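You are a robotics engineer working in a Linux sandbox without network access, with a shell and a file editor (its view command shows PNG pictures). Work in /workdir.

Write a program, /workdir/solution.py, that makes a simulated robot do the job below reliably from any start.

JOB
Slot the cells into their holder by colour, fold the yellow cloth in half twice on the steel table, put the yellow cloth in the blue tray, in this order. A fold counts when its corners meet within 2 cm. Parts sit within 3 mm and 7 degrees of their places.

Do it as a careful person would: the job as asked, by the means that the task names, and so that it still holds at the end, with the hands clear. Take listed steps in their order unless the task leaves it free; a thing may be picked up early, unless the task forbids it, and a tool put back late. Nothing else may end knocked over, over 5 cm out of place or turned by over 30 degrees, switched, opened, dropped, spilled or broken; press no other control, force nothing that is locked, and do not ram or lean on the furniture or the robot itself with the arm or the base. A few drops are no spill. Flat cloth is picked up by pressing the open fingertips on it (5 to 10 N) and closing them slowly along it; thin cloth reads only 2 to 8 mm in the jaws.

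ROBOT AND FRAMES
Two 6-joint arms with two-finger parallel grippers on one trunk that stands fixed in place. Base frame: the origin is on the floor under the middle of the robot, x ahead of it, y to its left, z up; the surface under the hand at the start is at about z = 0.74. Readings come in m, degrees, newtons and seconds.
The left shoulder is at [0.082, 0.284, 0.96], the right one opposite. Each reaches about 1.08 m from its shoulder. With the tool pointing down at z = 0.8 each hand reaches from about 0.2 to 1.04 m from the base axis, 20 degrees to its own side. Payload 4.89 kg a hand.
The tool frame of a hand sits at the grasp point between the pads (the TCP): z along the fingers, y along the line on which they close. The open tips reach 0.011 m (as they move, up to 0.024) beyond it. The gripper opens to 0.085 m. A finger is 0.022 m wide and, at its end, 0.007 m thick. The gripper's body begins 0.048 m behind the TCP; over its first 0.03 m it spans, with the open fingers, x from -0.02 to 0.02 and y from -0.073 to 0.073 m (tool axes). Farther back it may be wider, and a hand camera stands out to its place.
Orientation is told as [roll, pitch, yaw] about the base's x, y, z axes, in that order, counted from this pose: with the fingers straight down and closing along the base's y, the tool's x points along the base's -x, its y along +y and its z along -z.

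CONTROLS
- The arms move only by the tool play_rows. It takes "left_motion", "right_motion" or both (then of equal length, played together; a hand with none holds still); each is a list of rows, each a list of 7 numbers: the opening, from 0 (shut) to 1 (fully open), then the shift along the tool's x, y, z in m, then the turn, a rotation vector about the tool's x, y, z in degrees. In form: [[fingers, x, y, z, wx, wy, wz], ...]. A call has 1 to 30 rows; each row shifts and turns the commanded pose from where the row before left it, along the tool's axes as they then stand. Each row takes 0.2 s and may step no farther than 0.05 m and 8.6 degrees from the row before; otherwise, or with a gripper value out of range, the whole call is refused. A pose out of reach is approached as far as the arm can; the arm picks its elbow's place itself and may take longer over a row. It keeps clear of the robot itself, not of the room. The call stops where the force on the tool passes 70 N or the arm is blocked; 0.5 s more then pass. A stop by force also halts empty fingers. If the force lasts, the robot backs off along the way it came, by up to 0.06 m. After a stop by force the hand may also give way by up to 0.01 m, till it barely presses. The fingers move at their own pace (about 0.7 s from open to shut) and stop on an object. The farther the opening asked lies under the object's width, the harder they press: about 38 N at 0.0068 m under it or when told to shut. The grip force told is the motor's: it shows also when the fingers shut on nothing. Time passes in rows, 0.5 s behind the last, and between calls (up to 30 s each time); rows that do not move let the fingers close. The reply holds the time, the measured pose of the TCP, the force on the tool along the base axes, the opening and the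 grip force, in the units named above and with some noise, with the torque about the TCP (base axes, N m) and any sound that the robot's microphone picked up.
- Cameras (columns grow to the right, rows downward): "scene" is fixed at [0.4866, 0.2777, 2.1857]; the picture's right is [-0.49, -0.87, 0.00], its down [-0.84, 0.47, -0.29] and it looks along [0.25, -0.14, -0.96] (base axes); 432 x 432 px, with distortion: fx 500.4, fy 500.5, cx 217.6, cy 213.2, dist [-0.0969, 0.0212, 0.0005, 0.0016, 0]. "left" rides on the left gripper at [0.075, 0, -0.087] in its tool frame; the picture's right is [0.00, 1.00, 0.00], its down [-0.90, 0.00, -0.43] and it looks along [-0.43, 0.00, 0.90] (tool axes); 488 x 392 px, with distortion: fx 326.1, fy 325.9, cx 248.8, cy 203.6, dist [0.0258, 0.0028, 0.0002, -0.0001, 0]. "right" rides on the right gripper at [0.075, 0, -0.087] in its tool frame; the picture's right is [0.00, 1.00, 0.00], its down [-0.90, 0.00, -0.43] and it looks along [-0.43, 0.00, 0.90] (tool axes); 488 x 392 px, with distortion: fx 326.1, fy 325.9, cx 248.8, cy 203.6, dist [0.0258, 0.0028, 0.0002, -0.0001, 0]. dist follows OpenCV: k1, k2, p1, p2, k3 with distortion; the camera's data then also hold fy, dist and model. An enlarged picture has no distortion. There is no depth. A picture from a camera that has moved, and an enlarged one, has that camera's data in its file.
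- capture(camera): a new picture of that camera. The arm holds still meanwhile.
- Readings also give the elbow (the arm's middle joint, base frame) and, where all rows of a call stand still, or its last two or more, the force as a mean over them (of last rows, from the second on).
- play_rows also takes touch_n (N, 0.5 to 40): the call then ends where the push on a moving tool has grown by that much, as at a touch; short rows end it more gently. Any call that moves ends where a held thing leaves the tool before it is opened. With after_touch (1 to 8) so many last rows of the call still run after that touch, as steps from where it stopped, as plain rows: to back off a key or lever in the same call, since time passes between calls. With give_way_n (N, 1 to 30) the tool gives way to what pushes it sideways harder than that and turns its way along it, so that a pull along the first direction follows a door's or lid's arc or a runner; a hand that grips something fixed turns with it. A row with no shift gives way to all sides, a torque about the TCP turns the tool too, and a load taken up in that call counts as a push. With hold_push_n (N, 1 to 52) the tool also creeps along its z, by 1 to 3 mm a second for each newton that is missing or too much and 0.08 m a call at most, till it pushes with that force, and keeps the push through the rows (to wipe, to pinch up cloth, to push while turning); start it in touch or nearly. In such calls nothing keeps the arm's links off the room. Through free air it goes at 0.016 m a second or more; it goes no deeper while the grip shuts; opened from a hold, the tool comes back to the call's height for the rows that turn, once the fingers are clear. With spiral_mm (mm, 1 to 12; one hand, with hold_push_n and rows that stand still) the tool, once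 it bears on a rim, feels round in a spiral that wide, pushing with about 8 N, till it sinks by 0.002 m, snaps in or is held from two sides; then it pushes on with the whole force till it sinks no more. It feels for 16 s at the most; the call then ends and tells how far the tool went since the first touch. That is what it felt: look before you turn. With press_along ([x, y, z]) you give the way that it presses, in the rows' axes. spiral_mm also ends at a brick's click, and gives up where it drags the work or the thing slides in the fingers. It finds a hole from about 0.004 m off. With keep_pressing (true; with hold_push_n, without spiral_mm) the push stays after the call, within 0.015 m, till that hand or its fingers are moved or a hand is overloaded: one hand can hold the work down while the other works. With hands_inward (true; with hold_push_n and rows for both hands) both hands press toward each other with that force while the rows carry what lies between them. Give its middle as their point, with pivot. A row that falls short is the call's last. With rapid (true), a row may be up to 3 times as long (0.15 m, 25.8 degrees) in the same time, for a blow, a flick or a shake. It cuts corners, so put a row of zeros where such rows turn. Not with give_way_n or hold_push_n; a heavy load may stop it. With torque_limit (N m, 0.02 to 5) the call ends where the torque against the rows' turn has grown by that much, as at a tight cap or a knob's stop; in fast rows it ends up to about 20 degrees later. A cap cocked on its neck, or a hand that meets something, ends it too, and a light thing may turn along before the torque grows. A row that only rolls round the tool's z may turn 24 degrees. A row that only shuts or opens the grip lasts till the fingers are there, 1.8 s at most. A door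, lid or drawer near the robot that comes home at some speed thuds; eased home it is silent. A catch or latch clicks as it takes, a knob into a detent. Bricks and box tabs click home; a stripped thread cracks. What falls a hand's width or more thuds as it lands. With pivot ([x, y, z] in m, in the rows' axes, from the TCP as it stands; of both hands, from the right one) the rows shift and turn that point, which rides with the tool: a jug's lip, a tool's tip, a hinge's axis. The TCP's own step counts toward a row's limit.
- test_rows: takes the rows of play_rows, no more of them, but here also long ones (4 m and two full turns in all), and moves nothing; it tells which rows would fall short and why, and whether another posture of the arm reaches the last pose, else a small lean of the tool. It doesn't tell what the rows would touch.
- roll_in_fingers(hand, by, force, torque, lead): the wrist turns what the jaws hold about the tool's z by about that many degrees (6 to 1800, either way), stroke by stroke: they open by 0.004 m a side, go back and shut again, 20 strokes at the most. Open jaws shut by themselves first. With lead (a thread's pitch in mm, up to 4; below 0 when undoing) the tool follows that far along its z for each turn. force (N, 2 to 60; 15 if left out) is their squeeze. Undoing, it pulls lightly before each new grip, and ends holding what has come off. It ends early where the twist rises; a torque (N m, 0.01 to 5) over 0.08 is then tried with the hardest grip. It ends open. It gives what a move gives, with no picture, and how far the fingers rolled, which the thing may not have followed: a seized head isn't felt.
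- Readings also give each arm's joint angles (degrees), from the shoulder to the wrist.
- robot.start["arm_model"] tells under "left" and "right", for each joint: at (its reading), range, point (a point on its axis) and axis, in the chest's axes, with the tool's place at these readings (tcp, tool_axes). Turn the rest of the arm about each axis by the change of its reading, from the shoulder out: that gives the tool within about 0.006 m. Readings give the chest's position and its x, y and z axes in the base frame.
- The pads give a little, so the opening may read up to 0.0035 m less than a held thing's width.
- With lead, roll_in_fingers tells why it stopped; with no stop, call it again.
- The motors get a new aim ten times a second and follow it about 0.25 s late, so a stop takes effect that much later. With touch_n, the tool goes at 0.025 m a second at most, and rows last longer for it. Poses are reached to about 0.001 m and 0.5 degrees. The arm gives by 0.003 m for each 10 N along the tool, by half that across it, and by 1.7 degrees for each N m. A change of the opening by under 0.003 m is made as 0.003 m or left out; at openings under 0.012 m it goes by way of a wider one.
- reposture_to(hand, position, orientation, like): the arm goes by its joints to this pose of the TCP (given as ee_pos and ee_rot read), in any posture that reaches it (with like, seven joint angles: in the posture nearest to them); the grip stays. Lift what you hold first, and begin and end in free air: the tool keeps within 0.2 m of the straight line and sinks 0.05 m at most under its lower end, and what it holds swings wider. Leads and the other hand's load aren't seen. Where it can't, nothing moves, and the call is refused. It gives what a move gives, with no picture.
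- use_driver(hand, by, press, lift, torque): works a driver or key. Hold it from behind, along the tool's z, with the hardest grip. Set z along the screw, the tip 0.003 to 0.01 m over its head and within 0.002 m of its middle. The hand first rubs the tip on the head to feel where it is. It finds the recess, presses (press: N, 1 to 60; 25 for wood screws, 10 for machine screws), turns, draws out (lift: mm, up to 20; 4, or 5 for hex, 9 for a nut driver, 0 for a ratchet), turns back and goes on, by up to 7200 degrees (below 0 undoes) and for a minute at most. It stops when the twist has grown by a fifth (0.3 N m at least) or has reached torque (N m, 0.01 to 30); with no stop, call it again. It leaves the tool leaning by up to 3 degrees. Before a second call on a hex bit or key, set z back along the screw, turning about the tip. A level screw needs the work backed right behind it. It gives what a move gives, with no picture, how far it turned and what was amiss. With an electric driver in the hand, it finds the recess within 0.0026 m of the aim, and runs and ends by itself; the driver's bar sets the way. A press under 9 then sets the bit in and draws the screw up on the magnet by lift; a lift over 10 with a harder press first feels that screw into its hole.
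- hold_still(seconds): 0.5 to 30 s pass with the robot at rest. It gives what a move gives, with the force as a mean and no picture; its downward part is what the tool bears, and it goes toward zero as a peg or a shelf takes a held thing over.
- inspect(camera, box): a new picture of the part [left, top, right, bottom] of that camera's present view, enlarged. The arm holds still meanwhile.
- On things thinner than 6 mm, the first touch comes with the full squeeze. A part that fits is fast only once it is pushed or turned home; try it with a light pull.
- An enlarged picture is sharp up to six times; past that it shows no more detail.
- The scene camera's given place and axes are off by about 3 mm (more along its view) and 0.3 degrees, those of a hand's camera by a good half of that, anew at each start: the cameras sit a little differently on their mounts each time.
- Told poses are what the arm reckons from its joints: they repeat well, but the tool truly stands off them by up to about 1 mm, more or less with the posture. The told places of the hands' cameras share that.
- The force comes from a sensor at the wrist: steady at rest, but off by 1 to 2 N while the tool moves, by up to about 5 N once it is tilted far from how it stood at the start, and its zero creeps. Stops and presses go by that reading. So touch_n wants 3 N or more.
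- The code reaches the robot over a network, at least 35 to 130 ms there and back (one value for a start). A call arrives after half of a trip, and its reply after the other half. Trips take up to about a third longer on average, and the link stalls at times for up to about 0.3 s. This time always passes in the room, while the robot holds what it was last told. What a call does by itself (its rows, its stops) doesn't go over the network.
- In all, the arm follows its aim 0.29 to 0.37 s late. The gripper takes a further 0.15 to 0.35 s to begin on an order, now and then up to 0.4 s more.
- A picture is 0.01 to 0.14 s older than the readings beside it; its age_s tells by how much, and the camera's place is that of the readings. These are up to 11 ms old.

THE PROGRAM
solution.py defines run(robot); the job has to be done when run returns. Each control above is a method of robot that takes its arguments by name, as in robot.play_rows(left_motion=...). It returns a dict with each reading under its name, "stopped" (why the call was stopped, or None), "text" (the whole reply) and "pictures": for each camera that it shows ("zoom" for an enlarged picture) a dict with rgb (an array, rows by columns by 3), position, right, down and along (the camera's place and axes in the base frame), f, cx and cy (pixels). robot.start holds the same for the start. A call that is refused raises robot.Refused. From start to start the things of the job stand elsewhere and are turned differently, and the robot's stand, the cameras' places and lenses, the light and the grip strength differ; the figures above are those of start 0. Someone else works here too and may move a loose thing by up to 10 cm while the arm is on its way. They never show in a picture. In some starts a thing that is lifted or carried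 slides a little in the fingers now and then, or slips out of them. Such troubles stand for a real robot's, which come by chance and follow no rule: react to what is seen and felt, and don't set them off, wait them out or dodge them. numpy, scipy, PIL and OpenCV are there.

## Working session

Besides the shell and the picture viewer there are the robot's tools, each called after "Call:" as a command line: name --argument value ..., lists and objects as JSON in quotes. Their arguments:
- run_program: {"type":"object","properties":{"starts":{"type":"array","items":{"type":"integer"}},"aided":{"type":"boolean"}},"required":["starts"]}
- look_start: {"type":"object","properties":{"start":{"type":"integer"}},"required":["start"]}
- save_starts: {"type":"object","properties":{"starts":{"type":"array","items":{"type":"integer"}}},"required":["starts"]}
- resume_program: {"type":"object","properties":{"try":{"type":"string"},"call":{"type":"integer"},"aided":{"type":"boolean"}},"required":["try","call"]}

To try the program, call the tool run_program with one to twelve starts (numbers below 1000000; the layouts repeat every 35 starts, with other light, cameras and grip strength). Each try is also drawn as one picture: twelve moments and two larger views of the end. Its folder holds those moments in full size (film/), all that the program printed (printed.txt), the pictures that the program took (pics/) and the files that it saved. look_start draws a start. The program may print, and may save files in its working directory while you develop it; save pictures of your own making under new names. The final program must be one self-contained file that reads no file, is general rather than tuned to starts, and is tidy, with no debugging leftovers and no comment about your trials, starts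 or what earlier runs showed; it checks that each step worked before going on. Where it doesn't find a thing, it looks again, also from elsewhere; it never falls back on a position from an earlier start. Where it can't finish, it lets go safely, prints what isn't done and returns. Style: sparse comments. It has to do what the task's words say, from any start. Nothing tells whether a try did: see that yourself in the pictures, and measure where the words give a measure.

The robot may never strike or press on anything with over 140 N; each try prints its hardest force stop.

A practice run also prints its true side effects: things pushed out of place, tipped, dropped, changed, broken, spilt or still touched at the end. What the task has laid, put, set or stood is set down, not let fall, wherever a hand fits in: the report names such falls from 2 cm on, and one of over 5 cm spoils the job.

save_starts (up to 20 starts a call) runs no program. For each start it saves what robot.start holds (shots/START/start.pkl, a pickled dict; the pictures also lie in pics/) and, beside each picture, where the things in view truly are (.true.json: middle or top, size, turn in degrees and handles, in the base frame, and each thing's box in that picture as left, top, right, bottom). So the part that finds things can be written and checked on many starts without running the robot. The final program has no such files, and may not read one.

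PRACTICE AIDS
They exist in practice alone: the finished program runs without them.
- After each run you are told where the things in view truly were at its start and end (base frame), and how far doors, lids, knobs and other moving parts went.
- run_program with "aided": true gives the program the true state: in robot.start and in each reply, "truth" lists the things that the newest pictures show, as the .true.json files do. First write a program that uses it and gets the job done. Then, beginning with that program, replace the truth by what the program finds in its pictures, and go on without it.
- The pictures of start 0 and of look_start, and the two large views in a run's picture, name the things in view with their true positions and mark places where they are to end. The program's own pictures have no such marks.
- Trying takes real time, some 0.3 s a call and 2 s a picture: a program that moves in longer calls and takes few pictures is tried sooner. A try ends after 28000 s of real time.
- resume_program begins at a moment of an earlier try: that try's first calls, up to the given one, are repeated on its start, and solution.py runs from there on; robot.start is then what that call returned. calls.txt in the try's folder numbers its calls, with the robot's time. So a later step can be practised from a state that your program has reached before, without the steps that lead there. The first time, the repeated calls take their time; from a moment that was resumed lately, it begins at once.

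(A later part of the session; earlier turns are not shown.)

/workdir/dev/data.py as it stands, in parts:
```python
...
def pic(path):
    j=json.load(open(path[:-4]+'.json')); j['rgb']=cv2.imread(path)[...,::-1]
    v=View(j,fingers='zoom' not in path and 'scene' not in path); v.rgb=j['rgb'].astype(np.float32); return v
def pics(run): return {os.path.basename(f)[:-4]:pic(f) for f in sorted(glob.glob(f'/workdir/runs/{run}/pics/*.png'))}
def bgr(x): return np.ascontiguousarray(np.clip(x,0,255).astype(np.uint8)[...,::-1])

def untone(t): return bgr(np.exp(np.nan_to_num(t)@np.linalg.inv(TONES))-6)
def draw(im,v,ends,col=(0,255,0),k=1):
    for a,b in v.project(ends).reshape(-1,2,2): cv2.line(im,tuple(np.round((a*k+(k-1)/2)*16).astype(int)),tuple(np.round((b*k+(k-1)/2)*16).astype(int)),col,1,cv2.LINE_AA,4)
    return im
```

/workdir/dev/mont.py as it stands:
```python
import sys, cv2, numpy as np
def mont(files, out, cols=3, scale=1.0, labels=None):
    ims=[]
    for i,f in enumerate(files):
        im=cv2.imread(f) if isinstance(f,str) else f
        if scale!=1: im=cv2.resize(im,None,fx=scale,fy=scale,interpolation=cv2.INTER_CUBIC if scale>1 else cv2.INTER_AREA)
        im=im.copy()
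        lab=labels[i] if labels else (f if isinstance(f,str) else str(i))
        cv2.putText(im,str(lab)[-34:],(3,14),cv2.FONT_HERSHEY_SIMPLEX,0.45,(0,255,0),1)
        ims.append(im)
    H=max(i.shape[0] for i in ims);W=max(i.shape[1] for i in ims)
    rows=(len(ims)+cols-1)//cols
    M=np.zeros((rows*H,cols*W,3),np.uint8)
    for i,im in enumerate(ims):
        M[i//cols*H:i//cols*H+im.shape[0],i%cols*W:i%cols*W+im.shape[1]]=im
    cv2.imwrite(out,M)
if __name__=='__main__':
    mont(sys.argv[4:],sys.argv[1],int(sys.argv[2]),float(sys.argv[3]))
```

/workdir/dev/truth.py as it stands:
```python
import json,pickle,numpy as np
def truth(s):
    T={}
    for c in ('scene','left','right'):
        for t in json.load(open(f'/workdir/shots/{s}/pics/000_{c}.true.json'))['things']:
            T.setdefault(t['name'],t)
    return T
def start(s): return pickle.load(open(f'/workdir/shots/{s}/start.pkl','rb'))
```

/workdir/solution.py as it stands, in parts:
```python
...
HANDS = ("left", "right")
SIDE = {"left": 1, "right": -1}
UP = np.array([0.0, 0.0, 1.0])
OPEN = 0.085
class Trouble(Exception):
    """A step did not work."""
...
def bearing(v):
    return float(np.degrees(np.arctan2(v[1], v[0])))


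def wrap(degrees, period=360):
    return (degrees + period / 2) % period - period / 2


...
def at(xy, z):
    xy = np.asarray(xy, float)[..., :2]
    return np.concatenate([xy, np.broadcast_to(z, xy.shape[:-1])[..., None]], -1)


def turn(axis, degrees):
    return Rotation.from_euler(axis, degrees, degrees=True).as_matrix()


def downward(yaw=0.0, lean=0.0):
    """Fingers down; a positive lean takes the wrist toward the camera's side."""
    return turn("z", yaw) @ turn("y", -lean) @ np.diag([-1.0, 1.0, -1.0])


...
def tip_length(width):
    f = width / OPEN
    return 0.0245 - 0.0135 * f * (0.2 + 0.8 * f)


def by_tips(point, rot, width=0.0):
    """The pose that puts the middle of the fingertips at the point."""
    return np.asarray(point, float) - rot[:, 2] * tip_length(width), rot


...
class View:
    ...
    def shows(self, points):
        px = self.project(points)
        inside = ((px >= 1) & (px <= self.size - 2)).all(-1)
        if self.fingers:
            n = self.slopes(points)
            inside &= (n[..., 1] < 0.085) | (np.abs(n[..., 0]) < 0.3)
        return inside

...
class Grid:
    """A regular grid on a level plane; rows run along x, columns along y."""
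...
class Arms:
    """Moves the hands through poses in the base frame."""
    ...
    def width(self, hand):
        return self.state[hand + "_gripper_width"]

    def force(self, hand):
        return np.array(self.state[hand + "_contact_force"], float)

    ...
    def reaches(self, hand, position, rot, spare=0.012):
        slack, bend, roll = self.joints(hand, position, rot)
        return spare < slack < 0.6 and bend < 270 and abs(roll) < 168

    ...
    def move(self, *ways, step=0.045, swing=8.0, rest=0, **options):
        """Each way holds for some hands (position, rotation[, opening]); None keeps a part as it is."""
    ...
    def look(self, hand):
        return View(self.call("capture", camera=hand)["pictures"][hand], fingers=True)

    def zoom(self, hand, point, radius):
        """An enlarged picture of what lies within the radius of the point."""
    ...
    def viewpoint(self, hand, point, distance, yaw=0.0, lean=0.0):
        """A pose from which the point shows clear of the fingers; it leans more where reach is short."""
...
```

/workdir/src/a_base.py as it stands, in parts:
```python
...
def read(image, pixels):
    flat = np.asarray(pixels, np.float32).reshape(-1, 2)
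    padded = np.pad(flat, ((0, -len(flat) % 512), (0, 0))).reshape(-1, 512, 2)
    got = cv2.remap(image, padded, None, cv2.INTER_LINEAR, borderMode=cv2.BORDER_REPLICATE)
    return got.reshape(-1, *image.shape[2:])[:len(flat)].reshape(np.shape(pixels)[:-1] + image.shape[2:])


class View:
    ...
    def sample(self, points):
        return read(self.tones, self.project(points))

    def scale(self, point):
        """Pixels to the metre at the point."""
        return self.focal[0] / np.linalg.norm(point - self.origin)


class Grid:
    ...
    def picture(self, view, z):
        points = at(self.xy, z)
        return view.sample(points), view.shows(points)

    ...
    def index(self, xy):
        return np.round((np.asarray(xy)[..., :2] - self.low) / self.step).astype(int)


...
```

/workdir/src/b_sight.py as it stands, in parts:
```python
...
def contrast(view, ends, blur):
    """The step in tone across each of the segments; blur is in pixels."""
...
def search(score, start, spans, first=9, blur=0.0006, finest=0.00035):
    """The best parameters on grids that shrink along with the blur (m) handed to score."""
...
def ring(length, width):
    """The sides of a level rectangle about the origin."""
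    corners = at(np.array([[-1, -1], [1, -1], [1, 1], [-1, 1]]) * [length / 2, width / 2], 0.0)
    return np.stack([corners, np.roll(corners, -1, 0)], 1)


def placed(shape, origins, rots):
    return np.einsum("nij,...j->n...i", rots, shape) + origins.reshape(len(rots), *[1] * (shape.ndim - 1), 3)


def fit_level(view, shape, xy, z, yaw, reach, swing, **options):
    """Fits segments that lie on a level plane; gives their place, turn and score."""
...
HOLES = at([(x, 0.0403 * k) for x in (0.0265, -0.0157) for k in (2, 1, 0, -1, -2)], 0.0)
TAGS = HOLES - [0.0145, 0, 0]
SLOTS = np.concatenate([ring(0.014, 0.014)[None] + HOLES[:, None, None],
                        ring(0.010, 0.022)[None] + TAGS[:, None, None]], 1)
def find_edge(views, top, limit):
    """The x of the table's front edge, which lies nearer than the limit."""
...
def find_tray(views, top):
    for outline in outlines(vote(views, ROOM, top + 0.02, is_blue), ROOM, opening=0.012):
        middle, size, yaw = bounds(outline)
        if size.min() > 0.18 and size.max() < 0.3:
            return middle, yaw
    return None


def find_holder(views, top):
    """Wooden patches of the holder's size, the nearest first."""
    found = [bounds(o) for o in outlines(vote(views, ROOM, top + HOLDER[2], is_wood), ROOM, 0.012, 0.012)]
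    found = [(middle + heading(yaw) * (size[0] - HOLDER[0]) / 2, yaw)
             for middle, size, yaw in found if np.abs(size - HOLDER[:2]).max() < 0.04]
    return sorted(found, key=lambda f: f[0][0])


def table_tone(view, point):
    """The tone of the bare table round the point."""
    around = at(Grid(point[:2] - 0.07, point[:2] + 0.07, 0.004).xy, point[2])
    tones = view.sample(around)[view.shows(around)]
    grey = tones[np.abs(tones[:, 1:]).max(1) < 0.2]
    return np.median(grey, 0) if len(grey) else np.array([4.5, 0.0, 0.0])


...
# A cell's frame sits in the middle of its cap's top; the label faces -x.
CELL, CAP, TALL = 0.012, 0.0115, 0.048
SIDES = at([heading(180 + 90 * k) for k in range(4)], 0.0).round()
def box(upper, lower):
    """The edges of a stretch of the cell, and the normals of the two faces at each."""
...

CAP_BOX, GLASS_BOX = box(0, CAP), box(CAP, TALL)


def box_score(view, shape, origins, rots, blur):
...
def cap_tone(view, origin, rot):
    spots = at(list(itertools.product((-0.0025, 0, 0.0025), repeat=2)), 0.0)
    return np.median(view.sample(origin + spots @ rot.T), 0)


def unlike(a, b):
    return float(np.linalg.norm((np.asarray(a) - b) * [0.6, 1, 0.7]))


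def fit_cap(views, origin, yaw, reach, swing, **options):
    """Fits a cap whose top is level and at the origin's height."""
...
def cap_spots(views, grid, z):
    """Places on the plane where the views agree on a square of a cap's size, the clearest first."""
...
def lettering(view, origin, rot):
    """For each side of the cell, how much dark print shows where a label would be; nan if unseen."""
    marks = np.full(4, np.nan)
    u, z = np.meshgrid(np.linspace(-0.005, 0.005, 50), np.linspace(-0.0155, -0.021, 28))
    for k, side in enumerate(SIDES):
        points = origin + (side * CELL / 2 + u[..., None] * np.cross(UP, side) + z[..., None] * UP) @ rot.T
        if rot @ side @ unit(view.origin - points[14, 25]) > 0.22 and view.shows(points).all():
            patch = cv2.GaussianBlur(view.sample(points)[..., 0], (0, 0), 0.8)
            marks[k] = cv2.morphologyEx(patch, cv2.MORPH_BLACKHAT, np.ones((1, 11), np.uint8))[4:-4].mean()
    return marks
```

```bash
cd /workdir; cat > src/c_bench.py <<'E'


# ---------------------------------------------------------------- the workplace

# Points round the gripper and its camera, in the tool frame.
HULL = np.array(list(itertools.product([0.1], (-0.03, 0.03), (-0.11, -0.065)))
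                + list(itertools.product((-0.03, 0.03), (-0.073, 0.073), [-0.05]))
                + list(itertools.product((-0.06, 0.06), (-0.06, 0.06), [-0.2])))


class Bench:
    """Knows where the table, the holder and the tray are."""

    def __init__(self, arms):
        self.arms, self.top = arms, 0.74
        self.edge = self.tray = self.holder = self.tags = None

    def explore(self):
        views = []
        for shift in ((0, 0, 0), (0.05, -0.1, 0.05), (-0.1, 0.1, 0.08)):
            views += self.overview(np.array(shift))
            self.tray = find_tray(views, self.top)
            if self.tray and find_holder(views, self.top):
                break
        else:
            raise Trouble("the tray or the holder is not in sight")
        self.edge = find_edge(views, self.top, self.tray[0][0] - 0.13)
        self.feel_top([self.edge + 0.035, self.tray[0][1]])
        self.edge = find_edge(views, self.top, self.tray[0][0] - 0.13)
        self.study_holder(views)
        note("bench", self.top, self.edge, self.tray, self.holder)  #dbg

    def overview(self, shift=(0, 0, 0)):
        views = []
        for x, y in ((0.56, 0.2), (0.68, -0.02), (0.62, -0.24)):
            self.arms.move({h: (np.add([x, y + 0.3 * SIDE[h], self.top + 0.38], shift), downward(0, -5), OPEN)
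                            for h in HANDS})
            views += [self.arms.look(h) for h in HANDS]
        return views

    def parked(self, hand):
        return np.array([0.5, 0.52 * SIDE[hand], self.top + 0.3]), downward()

    def feel_top(self, xy):
        arms = self.arms
        arms.move({"right": (at(xy, self.top + 0.12), downward(), 0.0)}, {"right": (at(xy, self.top + 0.05), None)})
        if not arms.move({"right": (at(xy, self.top), None)}, step=0.003, touch_n=4):
            raise Trouble("the table is not where it seemed")
        self.top = arms.pose("right")[0][2] - tip_length(0)
        arms.move({"right": (at(xy, self.top + 0.15), None)}, {"right": (*self.parked("right"), OPEN)})

    def study_holder(self, views):
        """Reads the places of the holes and the colours of their tags from close by."""
        z = self.top + HOLDER[2]
        for xy, yaw in find_holder(views, self.top):
            view = self.view_of("left", at(xy, z), 0.24, -5)
            xy, yaw, score = fit_level(view, SLOTS.reshape(-1, 2, 3), xy, z, yaw, 0.014, 6, first=(21, 21, 7), blur=0.001)
            note("holder", xy, yaw, score)  #dbg
            if score > 0.5:
                self.holder = at(xy, z), yaw
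                if self.tags is None:
                    table = table_tone(view, at(xy - [0.05, 0], self.top))
                    self.tags = [cap_tone(view, p, np.eye(3)) - table for p in at(xy, z) + TAGS @ turn("z", yaw).T]
                return
        raise Trouble("the holder's holes cannot be made out")

    def hole(self, slot):
        return self.holder[0] + turn("z", self.holder[1]) @ HOLES[slot]

    def on_holder(self, point, margin=0.0):
        return (np.abs((point - self.holder[0]) @ turn("z", self.holder[1]))[:2] < HOLDER[:2] / 2 + margin).all()

    def allows(self, hand, position, rot):
        """Whether the pose is in reach and clear of the sloping leaflet behind the holder."""
        hull = position + HULL @ rot.T
        limit = self.holder[0][0] + 0.06 + 0.33 * (hull[:, 2] - self.top)
        return self.arms.reaches(hand, position, rot) and (hull[:, 0] < limit).all()

    def view_of(self, hand, point, distance, lean, yaw=0.0):
        pose = self.arms.viewpoint(hand, point, distance, yaw, lean)
        if pose is None:
            raise Trouble("no place to look from")
        self.arms.move({hand: (*pose, OPEN)})
        return self.arms.look(hand)
E
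cat > src/d_cells.py <<'E'


# ---------------------------------------------------------------- slotting the cells

JAWS = 0.022
GRIP = 0.013
HOVER = 0.06


def grasp(origin, rot, lean):
    """The hand's pose on the cap of the cell at this place; the camera is on the label's side."""
    return by_tips(origin - GRIP * rot[:, 2], rot @ downward(0, lean), CELL)


class Cells:
    def __init__(self, arms, bench):
        self.arms, self.bench = arms, bench
        self.seen, self.done = {}, set()

    def slot_all(self):
        self.survey()
        for slot in range(len(HOLES)):
            self.slot(slot)

    def slot(self, slot):
        origin, yaw = self.examine(slot)
        hole = self.bench.hole(slot) + 0.03 * UP
        fitting = [lean for lean in range(0, 36, 5) if self.can("left", hole, turn("z", self.bench.holder[1]), lean)]
        direct = [lean for lean in fitting if self.can("left", origin, turn("z", yaw), lean)]
        note("slot", slot, origin, yaw, fitting[:1], direct[:1])  #dbg
        if not direct:
            spot = self.free_spot()
            k, lean = min(((k, lean) for k in range(4) for lean in range(0, 36, 5)
                           if self.can("left", origin, turn("z", yaw + 90 * k), lean)), key=lambda c: c[1])
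            self.pick("left", slot, origin, yaw + 90 * k, lean)
            self.put("left", at(spot, self.bench.top + TALL), turn("z", 90 * k), lean)
            self.seen[slot] = at(spot, self.bench.top + TALL), 0.0
            return self.slot(slot)
        self.pick("left", slot, origin, yaw, direct[0])
        self.insert(slot, direct[0])
        self.done.add(slot)
        del self.seen[slot]

    def can(self, hand, origin, rot, lean):
        return all(self.bench.allows(hand, *grasp(origin + rise * UP, rot, lean)) for rise in (0, HOVER))

    def survey(self):
        bench, views = self.bench, []
        middle = bench.holder[0]
        for x, ys in ((bench.edge + 0.1, (0.27, 0.09, -0.09, -0.27)), (middle[0] - 0.04, (-0.27, -0.09, 0.09, 0.27))):
            views += [bench.view_of("left", np.array([x, middle[1] + y, bench.top]), 0.36, -10) for y in ys]
        grid = Grid((bench.edge - 0.01, middle[1] - 0.42), (middle[0] + 0.08, middle[1] + 0.42), 0.0015)
        wanted = [slot for slot in range(len(HOLES)) if slot not in self.done]
        spots, costs = [], []
        for origin, yaw, _ in [s for s in cap_spots(views, grid, bench.top + TALL) if not bench.on_holder(s[0], 0.003)][:30]:
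            near = [v for v in views if v.shows(origin)]
            origin, yaw, score = fit_cap(near, origin, yaw, 0.002, 15, first=5)
            tone = np.median([cap_tone(v, origin, np.eye(3)) - table_tone(v, at(origin, bench.top)) for v in near], 0)
            spots.append((origin, yaw))
            costs.append([min(unlike(tone, bench.tags[slot]), 1.0) - 2 * score for slot in wanted])
        self.seen = {wanted[j]: spots[i] for i, j in zip(*linear_sum_assignment(costs))}
        note("survey", [(wanted[j], spots[i][0][:2], round(costs[i][j], 2)) for i, j in zip(*linear_sum_assignment(costs))])  #dbg

    def confirm(self, view, slot, origin, yaw, reach):
        """Fits the cap in a close picture and checks its colour."""
        origin, yaw, score = fit_cap([view], origin, yaw, reach, 16, first=(21, 21, 5))
        tone = cap_tone(view, origin, np.eye(3)) - table_tone(view, at(origin, self.bench.top))
        note("  confirm", origin, yaw, score, tone, unlike(tone, self.bench.tags[slot]))  #dbg
        if score < 0.45 or np.argmin([unlike(tone, tag) for tag in self.bench.tags]) != slot:
            raise Trouble("a cell is not where it was")
        return origin, yaw

    def examine(self, slot):
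        """Looks at two sides at a time till the label's side is known."""
        origin, yaw = self.seen[slot]
        toward = bearing(origin[:2] - [0.06, 0.3])
        aside = wrap(yaw + 45 - toward, 90)
        marks = np.full(4, np.nan)
        for angle in (toward + aside, toward + aside - np.copysign(90, aside)):
            pose = self.arms.viewpoint("left", origin - 0.013 * UP, 0.185, angle, 15)
            self.travel("left", *pose, JAWS)
            view = self.arms.zoom("left", origin - 0.013 * UP, 0.03)
            origin, yaw = self.confirm(view, slot, origin, yaw, 0.007)
            marks = np.fmax(marks, lettering(view, origin, turn("z", yaw)))
            if np.nanmax(marks) > 0.06:
                break
        note("  marks", marks)  #dbg
        return origin, wrap(yaw + 90 * np.argmax(np.nan_to_num(marks, nan=0.035)))

    def travel(self, hand, position, rot, *opening):
        """Goes to the pose by a way that passes over the cells."""
        here, clear = self.arms.pose(hand)[0], self.bench.top + 0.125
        ways = [{hand: (at(here, clear), None)}] if here[2] < clear - 0.003 else []
        ways.append({hand: (at(position, max(position[2], clear)), rot, *opening)})
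        if position[2] < clear:
            ways.append({hand: (position, None)})
        self.arms.move(*ways)

    def pick(self, hand, slot, origin, yaw, lean):
        arms = self.arms
        self.travel(hand, *grasp(origin + HOVER * UP, turn("z", yaw), lean), JAWS)
        view = arms.zoom(hand, origin - 0.008 * UP, 0.025)
        origin, yaw = self.confirm(view, slot, origin, yaw, 0.006)
        note("  label", lettering(view, origin, turn("z", yaw)))  #dbg
        position, rot = grasp(origin, turn("z", yaw), lean)
        arms.move({hand: (position + (GRIP + 0.012) * UP, rot)})
        if arms.move({hand: (position, rot)}, step=0.005, touch_n=5):
            raise Trouble("the fingers met something")
        arms.move({hand: (None, None, 0.0)}, rest=1)
        note("  grip", arms.width(hand), arms.force(hand), arms.pose(hand)[0] - position)  #dbg
        if not 0.007 < arms.width(hand) < 0.0135:
            raise Trouble("the fingers missed the cell")

    def put(self, hand, origin, rot, lean):
        arms = self.arms
        position, rot = grasp(origin, rot, lean)
        self.travel(hand, position + 0.008 * UP, rot)
        touched = arms.move({hand: (position - 0.006 * UP, rot)}, step=0.002, touch_n=3.5)
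        note("  put", touched, arms.pose(hand)[0] - position)  #dbg
        self.release(hand)

    def release(self, hand):
        self.arms.move({hand: (None, None, JAWS)}, rest=2)
        self.arms.move({hand: (self.arms.pose(hand)[0] + 0.03 * UP, None)}, step=0.015)

    def free_spot(self):
        bench = self.bench
        spots = Grid((bench.edge + 0.07, bench.holder[0][1] - 0.1), (bench.edge + 0.13, bench.holder[0][1] + 0.15), 0.01).xy.reshape(-1, 2)
        others = np.array([origin[:2] for origin, _ in self.seen.values()])
        return spots[np.argmax(np.linalg.norm(spots[:, None] - others, axis=-1).min(1))]

    def insert(self, slot, lean):
        arms, bench = self.arms, self.bench
        hole, level = bench.hole(slot), turn("z", bench.holder[1])
        above = hole + (TALL + 0.034) * UP
        self.travel("left", *grasp(above, level, lean))
        view = arms.zoom("left", above - 0.045 * UP, 0.034)
        xy, _, score = fit_level(view, SLOTS[slot] - HOLES[slot], hole, hole[2], bench.holder[1], 0.005, 0, first=21)
        held, _, firm = fit_cap([view], above, bench.holder[1], 0.004, 0, first=21)
        note("  hover", xy - hole[:2], score, held - above, firm, arms.width("left"))  #dbg
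        position, rot = arms.pose("left")
        position = position + at(xy, hole[2] + TALL) - held
        arms.move({"left": (position + 0.004 * UP, rot)}, step=0.02)
        touched = arms.move({"left": (position - 0.028 * UP, rot)}, step=0.004, touch_n=4)
        depth = position[2] - arms.pose("left")[0][2]
        note("  insert", touched, depth, arms.force("left"))  #dbg
        if depth < 0.01:
            raise Trouble("the cell missed its hole")
        self.release("left")
E
cat > src/z_run.py <<'E'


def run(robot):
    arms = Arms(robot)
    bench = Bench(arms)
    bench.explore()
    Cells(arms, bench).slot_all()
    bench.view_of("left", bench.holder[0], 0.24, -5)
E
cat > dev/dbg.py <<'E'


import time
np.set_printoptions(precision=4, suppress=True, linewidth=250, legacy="1.25")
CALLS = [0, 0.0]
_call = Arms.call
def _counted(self, name, **args):
    reply = _call(self, name, **args)
    CALLS[0] += 1; CALLS[1] = reply.get("time", 0)
    return reply
Arms.call = _counted
def note(*a):
    with open("log.txt", "a") as f:
        print(f"[{CALLS[0]} {CALLS[1]:.0f}]", *[round(float(x), 4) if isinstance(x, float) else x for x in a], file=f)
E
cat > build.sh <<'E'
#!/bin/bash
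# build.sh [final | extra files...]
cd /workdir
if [ "$1" = final ]; then cat src/*.py | grep -v '#dbg$' > solution.py; else cat src/*.py dev/dbg.py "$@" > solution.py; fi
python3 -m py_compile solution.py && wc -l solution.py
E
chmod +x build.sh; ./build.sh; echo 'def note(*a): print(*a)' >> dev/data.py
```

```text
750 solution.py
```

Call:
run_program --starts '[3,26,12]'

```text
start 3: the program crashed; ended at 73 s after 43 calls; force stops 0; side effects: cel red is still touched; picture: runs/019_start3/film.png
truly, at the start (base frame, m): red reference cell middle [0.843, 0.384, 0.764], turned 149.0 degrees; orange reference cell middle [0.708, 0.18, 0.764], turned 61.0 degrees; yellow reference cell middle [0.843, -0.005, 0.764], turned 94.0 degrees; green reference cell middle [0.668, 0.222, 0.764], turned 102.0 degrees; blue reference cell middle [0.711, 0.052, 0.764], turned 117.0 degrees; purple reference cell middle [0.829, 0.172, 0.764], turned -167.0 degrees; pink reference cell middle [0.757, 0.104, 0.764], turned 64.0 degrees; white reference cell middle [0.765, 0.287, 0.764], turned -21.0 degrees; grey reference cell middle [0.805, 0.107, 0.764], turned -85.0 degrees; black reference cell middle [0.757, 0.226, 0.764], turned -89.0 degrees; yellow cloth middle [0.87, -0.147, 0.756], its own corners [[0.876, -0.113, 0.741], [0.947, -0.179, 0.741], [0.89, -0.246, 0.741], [0.739, -0.064, 0.741]], 31% lying open; steel table top [1.024, -0.11, 0.74], turned -90.0 degrees; cel tray top [0.84, -0.45, 0.744], turned -90.0 degrees; wooden cell holder middle [0.91, 0.2, 0.753], turned -90.0 degrees; blue tray middle [0.84, -0.45, 0.751], turned -90.0 degrees
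truly, at the end (base frame, m): red reference cell middle [0.937, 0.28, 0.788], turned -91.0 degrees; orange reference cell middle [0.708, 0.18, 0.764], turned 61.0 degrees; yellow reference cell middle [0.843, -0.005, 0.764], turned 94.0 degrees; blue reference cell middle [0.711, 0.052, 0.764], turned 117.0 degrees; purple reference cell middle [0.829, 0.172, 0.764], turned -167.0 degrees; pink reference cell middle [0.757, 0.104, 0.764], turned 64.0 degrees; white reference cell middle [0.765, 0.287, 0.764], turned -21.0 degrees; grey reference cell middle [0.805, 0.107, 0.764], turned -85.0 degrees; black reference cell middle [0.757, 0.226, 0.764], turned -89.0 degrees; yellow cloth middle [0.87, -0.147, 0.756], its own corners [[0.876, -0.113, 0.741], [0.947, -0.179, 0.741], [0.89, -0.246, 0.741], [0.739, -0.064, 0.741]], 31% lying open; steel table top [1.024, -0.11, 0.74], turned -90.0 degrees; cel tray top [0.84, -0.45, 0.744], turned -90.0 degrees; wooden cell holder middle [0.91, 0.2, 0.753], turned -90.0 degrees; leaflet middle [1.112, 0.187, 0.873], turned -94.0 degrees
Traceback (most recent call last):
  File "solution.py", line 735, in run
    Cells(arms, bench).slot_all()
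    ~~~~~~~~~~~~~~~~~~~~~~~~~~~^^
  File "solution.py", line 602, in slot_all
    self.slot(slot)
    ~~~~~~~~~^^^^^^
  File "solution.py", line 619, in slot
    self.insert(slot, direct[0])
    ~~~~~~~~~~~^^^^^^^^^^^^^^^^^
  File "solution.py", line 727, in insert
    raise Trouble("the cell missed its hole")
<run_path>.Trouble: the cell missed its hole

start 26: the program crashed; ended at 91 s after 54 calls; force stops 0; side effects: cel orange is still touched; picture: runs/019_start26/film.png
truly, at the start (base frame, m): red reference cell middle [0.752, 0.298, 0.764], turned -136.0 degrees; orange reference cell middle [0.745, 0.129, 0.764], turned -144.0 degrees; yellow reference cell middle [0.941, -0.058, 0.764], turned 61.0 degrees; green reference cell middle [0.796, 0.399, 0.764], turned 165.0 degrees; blue reference cell middle [0.735, 0.169, 0.764], turned -109.0 degrees; purple reference cell middle [0.911, 0.372, 0.764], turned -43.0 degrees; pink reference cell middle [0.857, 0.092, 0.764], turned 176.0 degrees; white reference cell middle [0.754, 0.225, 0.764], turned 130.0 degrees; grey reference cell middle [0.796, 0.115, 0.764], turned -8.0 degrees; black reference cell middle [0.88, 0.276, 0.764], turned -67.0 degrees; yellow cloth middle [0.861, -0.142, 0.758], its own corners [[0.888, -0.112, 0.741], [0.899, -0.214, 0.741], [0.809, -0.242, 0.741], [0.793, -0.014, 0.741]], 30% lying open; steel table top [1.074, -0.11, 0.74], turned -90.0 degrees; cel tray top [0.89, -0.45, 0.744], turned -90.0 degrees; wooden cell holder middle [0.96, 0.2, 0.753], turned -90.0 degrees
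truly, at the end (base frame, m): red reference cell middle [0.986, 0.28, 0.772], turned -90.0 degrees; orange reference cell middle [0.985, 0.24, 0.788], turned -90.0 degrees; yellow reference cell middle [0.941, -0.058, 0.764], turned 61.0 degrees; green reference cell middle [0.796, 0.399, 0.764], turned 165.0 degrees; blue reference cell middle [0.735, 0.169, 0.764], turned -109.0 degrees; purple reference cell middle [0.911, 0.372, 0.764], turned -43.0 degrees; pink reference cell middle [0.857, 0.092, 0.764], turned 176.0 degrees; white reference cell middle [0.754, 0.225, 0.764], turned 130.0 degrees; grey reference cell middle [0.796, 0.115, 0.764], turned -8.0 degrees; black reference cell middle [0.88, 0.276, 0.764], turned -67.0 degrees; yellow cloth middle [0.861, -0.142, 0.758], its own corners [[0.888, -0.112, 0.741], [0.899, -0.214, 0.741], [0.809, -0.242, 0.741], [0.793, -0.014, 0.741]], 30% lying open; steel table top [1.074, -0.11, 0.74], turned -90.0 degrees; cel tray top [0.89, -0.45, 0.744], turned -90.0 degrees; wooden cell holder middle [0.96, 0.2, 0.753], turned -90.0 degrees; leaflet middle [1.263, 0.217, 0.873], turned -71.0 degrees
Traceback (most recent call last):
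  File "solution.py", line 735, in run
    Cells(arms, bench).slot_all()
    ~~~~~~~~~~~~~~~~~~~~~~~~~~~^^
  File "solution.py", line 602, in slot_all
    self.slot(slot)
    ~~~~~~~~~^^^^^^
  File "solution.py", line 619, in slot
    self.insert(slot, direct[0])
    ~~~~~~~~~~~^^^^^^^^^^^^^^^^^
  File "solution.py", line 727, in insert
    raise Trouble("the cell missed its hole")
<run_path>.Trouble: the cell missed its hole

start 12: the program crashed; ended at 163 s after 101 calls; force stops 0; side effects: cel blue is still touched; picture: runs/019_start12/film.png
truly, at the start (base frame, m): red reference cell middle [0.848, 0.458, 0.764], turned 156.0 degrees; orange reference cell middle [0.654, 0.31, 0.764], turned 15.0 degrees; yellow reference cell middle [0.773, 0.029, 0.764], turned -69.0 degrees; green reference cell middle [0.609, 0.336, 0.764], turned -179.0 degrees; blue reference cell middle [0.702, 0.152, 0.764], turned 9.0 degrees; purple reference cell middle [0.717, 0.259, 0.764], turned -8.0 degrees; pink reference cell middle [0.742, 0.174, 0.764], turned -180.0 degrees; white reference cell middle [0.783, 0.315, 0.764], turned 4.0 degrees; grey reference cell middle [0.724, 0.063, 0.764], turned 0.0 degrees; black reference cell middle [0.648, 0.179, 0.764], turned 94.0 degrees; yellow cloth middle [0.755, -0.093, 0.758], its own corners [[0.784, -0.052, 0.741], [0.815, -0.165, 0.741], [0.724, -0.21, 0.741], [0.669, 0.032, 0.741]], 34% lying open; steel table top [0.974, -0.06, 0.74], turned -90.0 degrees; cel tray top [0.79, -0.4, 0.744], turned -90.0 degrees; wooden cell holder middle [0.86, 0.25, 0.753], turned -90.0 degrees
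truly, at the end (base frame, m): red reference cell middle [0.886, 0.331, 0.772], turned -90.0 degrees; green reference cell middle [0.886, 0.211, 0.772], turned -90.0 degrees; blue reference cell middle [0.886, 0.17, 0.789], turned -89.0 degrees; purple reference cell middle [0.717, 0.259, 0.764], turned -8.0 degrees; white reference cell middle [0.783, 0.315, 0.764], turned 4.0 degrees; yellow cloth middle [0.755, -0.093, 0.758], its own corners [[0.784, -0.052, 0.741], [0.815, -0.165, 0.741], [0.724, -0.21, 0.741], [0.669, 0.032, 0.741]], 34% lying open; steel table top [0.974, -0.06, 0.74], turned -90.0 degrees; cel tray top [0.79, -0.4, 0.744], turned -90.0 degrees; wooden cell holder middle [0.859, 0.25, 0.753], turned -90.0 degrees; leaflet middle [1.067, 0.143, 0.873], turned -88.0 degrees; blue tray middle [0.79, -0.4, 0.751], turned -90.0 degrees
Traceback (most recent call last):
  File "solution.py", line 735, in run
    Cells(arms, bench).slot_all()
    ~~~~~~~~~~~~~~~~~~~~~~~~~~~^^
  File "solution.py", line 602, in slot_all
    self.slot(slot)
    ~~~~~~~~~^^^^^^
  File "solution.py", line 619, in slot
    self.insert(slot, direct[0])
    ~~~~~~~~~~~^^^^^^^^^^^^^^^^^
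  File "solution.py", line 727, in insert
    raise Trouble("the cell missed its hole")
<run_path>.Trouble: the cell missed its hole
```

```bash
cd /workdir; cat runs/019_start3/log.txt | cut -c1-220; grep -h "hover\|insert\|grip\|bench" runs/019_start{26,12}/log.txt | cut -c1-200; python3 dev/mont.py view/a.png 4 0.8 $(ls runs/019_start3/pics/*zoom.png | tail -2) $(ls runs/019_start26/pics/*zoom.png | tail -2) $(ls runs/019_start12/pics/*zoom.png | tail -5 | head -2)  $(ls runs/019_start12/pics/*zoom.png | tail -2)
```

```text
[14 0] holder [0.91   0.2013] -0.2321 0.844
[14 0] bench 0.7393 0.616 (array([ 0.836, -0.448]), 0.0) (array([0.91  , 0.2013, 0.7653]), -0.2320581250000001)
[30 0] survey [(7, array([0.7648, 0.2892]), -1.43), (0, array([0.8429, 0.3857]), -1.59), (2, array([ 0.8438, -0.0033]), -1.55), (3, array([0.668 , 0.2238]), -1.5), (6, array([0.7569, 0.1053]), -1.42), (1, array([0.7079, 
[32 0]   confirm [0.8434 0.3857 0.7873] 61.2787 0.8342 [-0.3651  1.2606  0.7436] 0.1045
[34 0]   confirm [0.8438 0.3845 0.7873] 61.2787 0.8412 [-0.3243  1.3013  0.7941] 0.0619
[34 0]   marks [0.004     nan 0.1222 0.0111]
[34 0] slot 0 [0.8438 0.3845 0.7873] -118.7213 [0] [0]
[36 0]   confirm [0.8438 0.3838 0.7873] -121.3323 0.8922 [-0.3703  1.1444  0.6464] 0.2125
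[36 0]   label [0.1711    nan    nan    nan]
[39 66]   grip 0.0123 [-0.3 -0.1  0.5] [-0.0006 -0.0004 -0.0004]
[41 0]   hover [-0.0005 -0.0003] 0.8895 [-0.0008  0.0006  0.    ] 0.7042 0.0123
[43 73]   insert True 0.0014 [-0.4 -0.1  0. ]
[14 0] bench 0.7395 0.666 (array([ 0.891, -0.45 ]), 0.0) (array([0.9591, 0.1987, 0.7655]), -0.002097807617187364)
[37 67]   grip 0.0123 [-0.8 -0.3  0.3] [ 0.0006 -0.0002  0.0001]
[39 0]   hover [ 0.0005 -0.0005] 0.8672 [-0.0002 -0.0016  0.    ] 0.7075 0.0123
[41 73]   insert True 0.0171 [-0.4 -0.3  0.3]
[50 86]   grip 0.0123 [-0.4 -0.3  0.6] [ 0.001   0.0006 -0.    ]
[52 0]   hover [ 0.0001 -0.0003] 0.8546 [ 0.0016 -0.001   0.    ] 0.6874 0.0123
[54 91]   insert True 0.0035 [-0.5 -0.6 -0.8]
[14 0] bench 0.7396 0.57 (array([ 0.79 , -0.399]), 0.0) (array([0.8601, 0.2489, 0.7656]), 0.10107603912353497)
[39 66]   grip 0.0125 [0.  0.3 0.8] [-0.0005  0.0001 -0.0008]
[41 0]   hover [-0.0001 -0.0006] 0.8914 [-0.0007 -0.0008  0.    ] 0.7916 0.0125
[43 73]   insert True 0.0184 [0.  0.5 1.8]
[54 90]   grip 0.0125 [-0.2  0.4  0.7] [ 0.0003  0.0008 -0.0002]
[56 0]   hover [ 0.0002 -0.0002] 0.8659 [-0.0014  0.0006  0.    ] 0.836 0.0125
[58 97]   insert True 0.0186 [0.2 0.4 1.4]
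[67 111]   grip 0.0125 [0.2 0.2 1. ] [-0.0001  0.0005 -0.0009]
[69 0]   hover [-0.0002  0.0002] 0.8801 [ 0.0012 -0.0013  0.    ] 0.688 0.0125
[71 118]   insert True 0.0199 [0.1 0.4 1.9]
[82 133]   grip 0.0125 [-0.2 -0.2  0.4] [ 0.0002  0.0005 -0.001 ]
[84 0]   hover [-0.001   0.0005] 0.9032 [-0.0003 -0.001   0.    ] 0.7303 0.0125
[86 141]   insert True 0.019 [0.  0.  0.9]
[97 156]   grip 0.0125 [0.2 0.  0.9] [ 0.0003  0.0009 -0.0005]
[99 0]   hover [-0.0008  0.0008] 0.9079 [-0.0027 -0.0009  0.    ] 0.8068 0.0125
[101 163]   insert True 0.0007 [-0.5  0.5  0.7]
```

View /workdir/view/a.png

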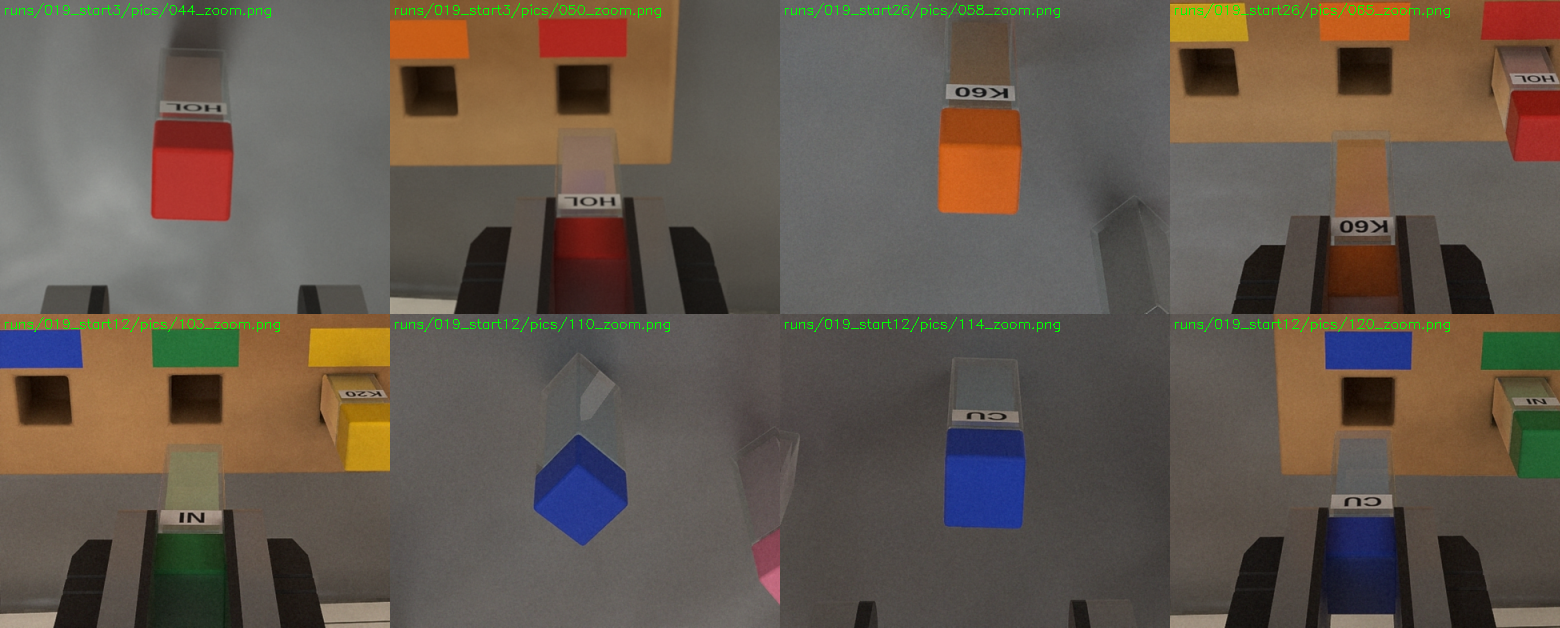

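```bash
cd /workdir; cat > /tmp/v.py <<'E'
exec(open('/workdir/dev/data.py').read())
CELL=0.0125; CAP_BOX=box(0,CAP)
ims=[]
for run,n,p,yaw in (('019_start3','044',[0.8438,0.3838],-121),('019_start26','058',[0.745,0.129],-54),('019_start12','114',[0.702,0.152],99)):
    v=pic(f'runs/{run}/pics/{n}_zoom.png')
    q,y,sc=fit_cap([v],at(p,0.788),yaw,0.004,5,first=(21,21,3)); print(q,y,sc)
    u,z=np.meshgrid(np.linspace(-0.009,0.009,181),np.linspace(0.004,-0.052,561))
    pts=q+(SIDES[0]*CELL/2+u[...,None]*np.cross(UP,SIDES[0])+z[...,None]*UP)@turn('z',y).T
    im=untone(v.sample(pts)+[0.3,0,0])
    for k in range(0,52,4): cv2.putText(im,f'-{k}',(0,40+k*10+4),0,0.35,(0,255,0),1); im[40+k*10,22:30]=(0,255,0)
    ims.append(im)
    t=v.sample(pts)[...,0]; col=t[:,50:130].mean(1); g=np.abs(np.gradient(ndimage.gaussian_filter1d(col,2))); pk=[i for i in range(1,560) if g[i]==g[max(0,i-8):i+9].max() and g[i]>0.004]; print([round(4-i/10,1) for i in pk])
    row=np.percentile(t[200:245],80,axis=0); g=np.abs(np.gradient(row)); print([round(i/10-9,1) for i in range(181) if g[i]==g[max(0,i-4):i+5].max() and g[i]>0.01])
for run,n,p in (('019_start3','050',[0.9365,0.2806]),('019_start12','103',[0.8865,0.2097]),('019_start26','065',[0.9865,0.2403])):
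    v=pic(f'runs/{run}/pics/{n}_zoom.png'); xy,_,sc=fit_level(v,ring(0.014,0.014),np.array(p),0.766,0,0.004,0,first=21); print(xy-p,sc)
    g=Grid(xy-[0.024,0.014],xy+[0.012,0.014],0.0000643); im=untone(g.picture(v,0.766)[0]+[0.4,0,0])
    for k in (-7,7):
        i,j=g.index(xy+k/1000); im[i,::4]=(0,255,0); im[::4,j]=(0,255,0)
    ims.append(im)
cv2.imwrite('view/a.png',np.hstack([i[:559] for i in ims]))
E
python3 /tmp/v.py
```

```text
[0.8439 0.384  0.788 ] -121.0 0.8852052177701678
[1.5, -0.3, -11.2, -14.6, -15.8, -18.7, -19.8, -42.7, -46.7, -47.8]
[-6.2, -5.6, -4.7, -3.8, -2.8, -1.8, -0.6, 0.8, 2.0, 2.9, 5.5, 6.2]
[0.7438 0.1284 0.788 ] -54.0 0.8734606504440308
[0.8, -0.5, -9.2, -11.2, -12.5, -14.3, -15.3, -16.5, -18.4, -19.5, -43.4, -45.5, -47.6]
[-5.6, -4.6, -3.7, -2.3, -0.3, 0.5, 2.4, 3.2, 5.5]
[0.7024 0.1533 0.788 ] 99.0 0.8486849410193307
[0.1, -10.8, -12.3, -15.1, -18.1, -46.5]
[-8.9, -8.3, -7.6, -6.1, -5.5, -2.7, -1.1, 0.9, 2.2, 2.8, 4.5, 5.5, 6.2, 7.3, 7.9, 8.4, 9.0]
[-0.0005  0.001 ] 0.8953816890716553
[-0.0013 -0.0005] 0.9039325714111328
[-0.0015 -0.0016] 0.8977148532867432
```

View /workdir/view/a.png

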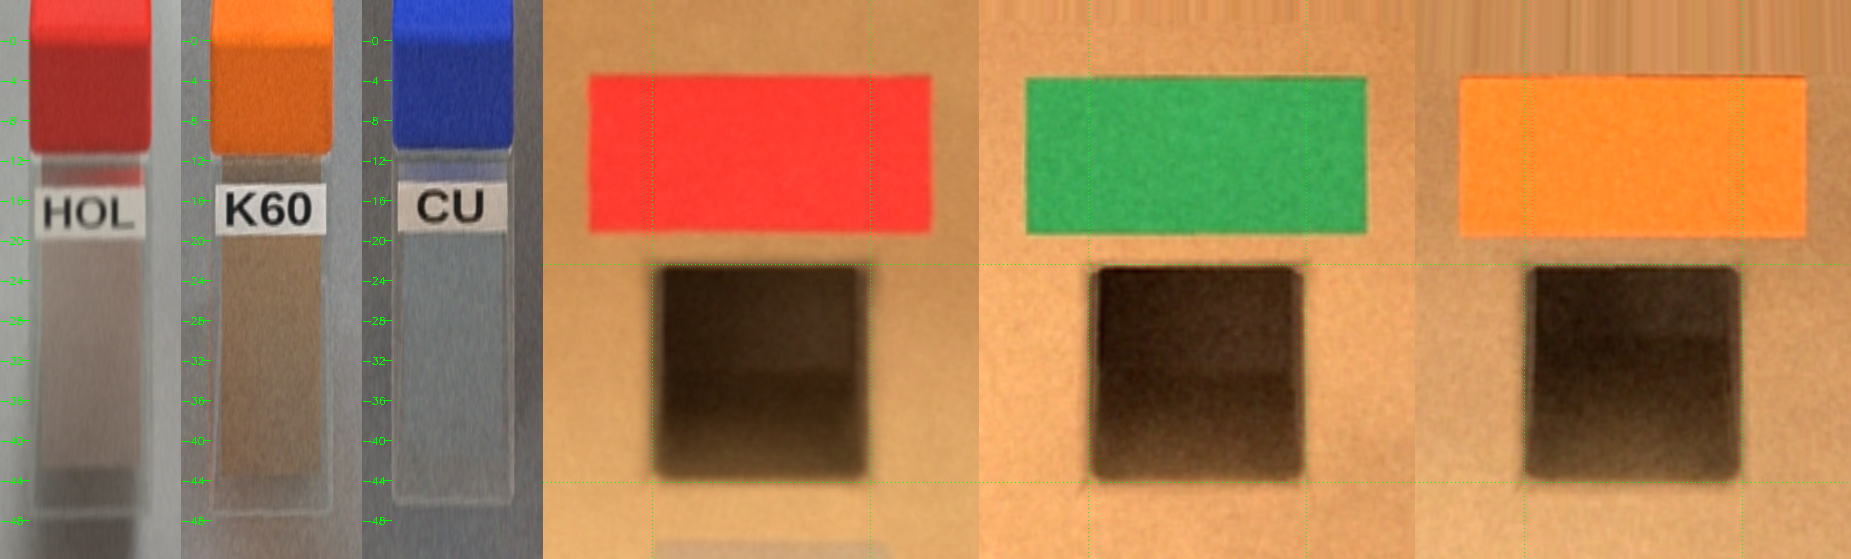

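```bash
cd /workdir; tail -5 runs/019_start3/calls.txt | cut -c1-200; wc -l runs/019_start3/calls.txt; python3 - <<'E'
s=open('src/b_sight.py').read()
s=s.replace("CELL, CAP, TALL = 0.012, 0.0115, 0.048","CELL, CAP, TALL = 0.0122, 0.0113, 0.048")
s=s.replace("CAP_BOX, GLASS_BOX = box(0, CAP), box(CAP, TALL)\n","""CAP_BOX, GLASS_BOX = box(0, CAP), box(CAP, TALL)
LABEL = ring(0.0052, 0.0111) @ turn("y", 90) + [-0.0063, 0, -0.0171]
""")
s=s.replace("np.linspace(-0.0155, -0.021, 28)","np.linspace(-0.0143, -0.0198, 28)")
s=s.replace("HOLES - [0.0145, 0, 0]","HOLES - [0.0142, 0, 0]").replace("ring(0.014, 0.014)[None]","ring(0.0138, 0.0138)[None]")
open('src/b_sight.py','w').write(s)
E
cat > /tmp/v.py <<'E'
exec(open('/workdir/dev/data.py').read())
ims=[]
FRONT=np.concatenate([LABEL,CAP_BOX[0][[0,2]]])
for run in ('019_start3','019_start26','019_start12'):
    P=pics(run); st=start(int(run[9:])); 
    class R: start=st
    a=Arms(R); (p0,r0),w=a.first['left']
    for k,v in P.items():
        if 'zoom' not in k or abs(v.origin[2]-0.95)>0.025 or v.focal[0]>1100 or v.origin[0]<0.78: continue
        rot=v.axes.T@w.axes@r0; pos=v.origin-rot@(r0.T@(w.origin-p0))
        org=pos+rot[:,2]*tip_length(0.012)+0.013*UP
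        def score(t,blur): return contrast(v,placed(FRONT,org+t[:,:3],turn('y',t[:,3:])),blur*v.scale(org)).mean(-1)
        b,sc=search(score,[0,0,0,0],[0.004,0.004,0,0],first=21,blur=0.0003,finest=0.00015)
        b2,sc2=search(score,b,[0.003,0.0005,0.004,6],first=(13,3,13,7),blur=0.0003,finest=0.00015)
        print(run,k,v.focal[0].round(),(b[:2]*1e3).round(2),round(sc,2),(b2[:3]*1e3).round(2),b2[3].round(1),round(sc2,2))
        ims.append(draw(bgr(cv2.resize(v.rgb*1.4,None,fx=2,fy=2)),v,placed(FRONT,org+b[None,:3],np.eye(3)[None]),k=2)[280:,350:650])
mont(ims,'view/a.png',8,0.7)
E
python3 /tmp/v.py
```

```text
39 65.9 s play_rows
40 70.4 s play_rows
41 70.5 s inspect
42 71.8 s play_rows
43 73.1 s play_rows
43 runs/019_start3/calls.txt
019_start3 050_zoom 938.0 [0.8  0.18] 0.77 [ 3.23  0.21 -3.35] 2.2 0.8
019_start26 048_zoom 922.0 [-0.67 -0.87] 0.74 [ 2.47 -0.87 -3.52] 0.4 0.8
019_start26 065_zoom 922.0 [ 0.38 -0.11] 0.76 [-3.39 -0.07  3.76] -2.5 0.79
019_start12 050_zoom 932.0 [ 0.23 -1.47] 0.78 [ 2.44 -1.47 -3.34] 1.0 0.8
019_start12 069_zoom 938.0 [-1.01 -0.66] 0.82 [-2.19 -0.66  1.74] -0.6 0.81
019_start12 085_zoom 943.0 [ 0.52 -0.72] 0.81 [-0.68 -0.66  1.86] -0.3 0.82
019_start12 103_zoom 938.0 [ 1.26 -0.62] 0.77 [-1.08 -0.68  3.21] -1.7 0.79
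019_start12 120_zoom 932.0 [-1.56 -0.8 ] 0.76 [ 0.29 -0.8  -2.83] 0.7 0.76
```

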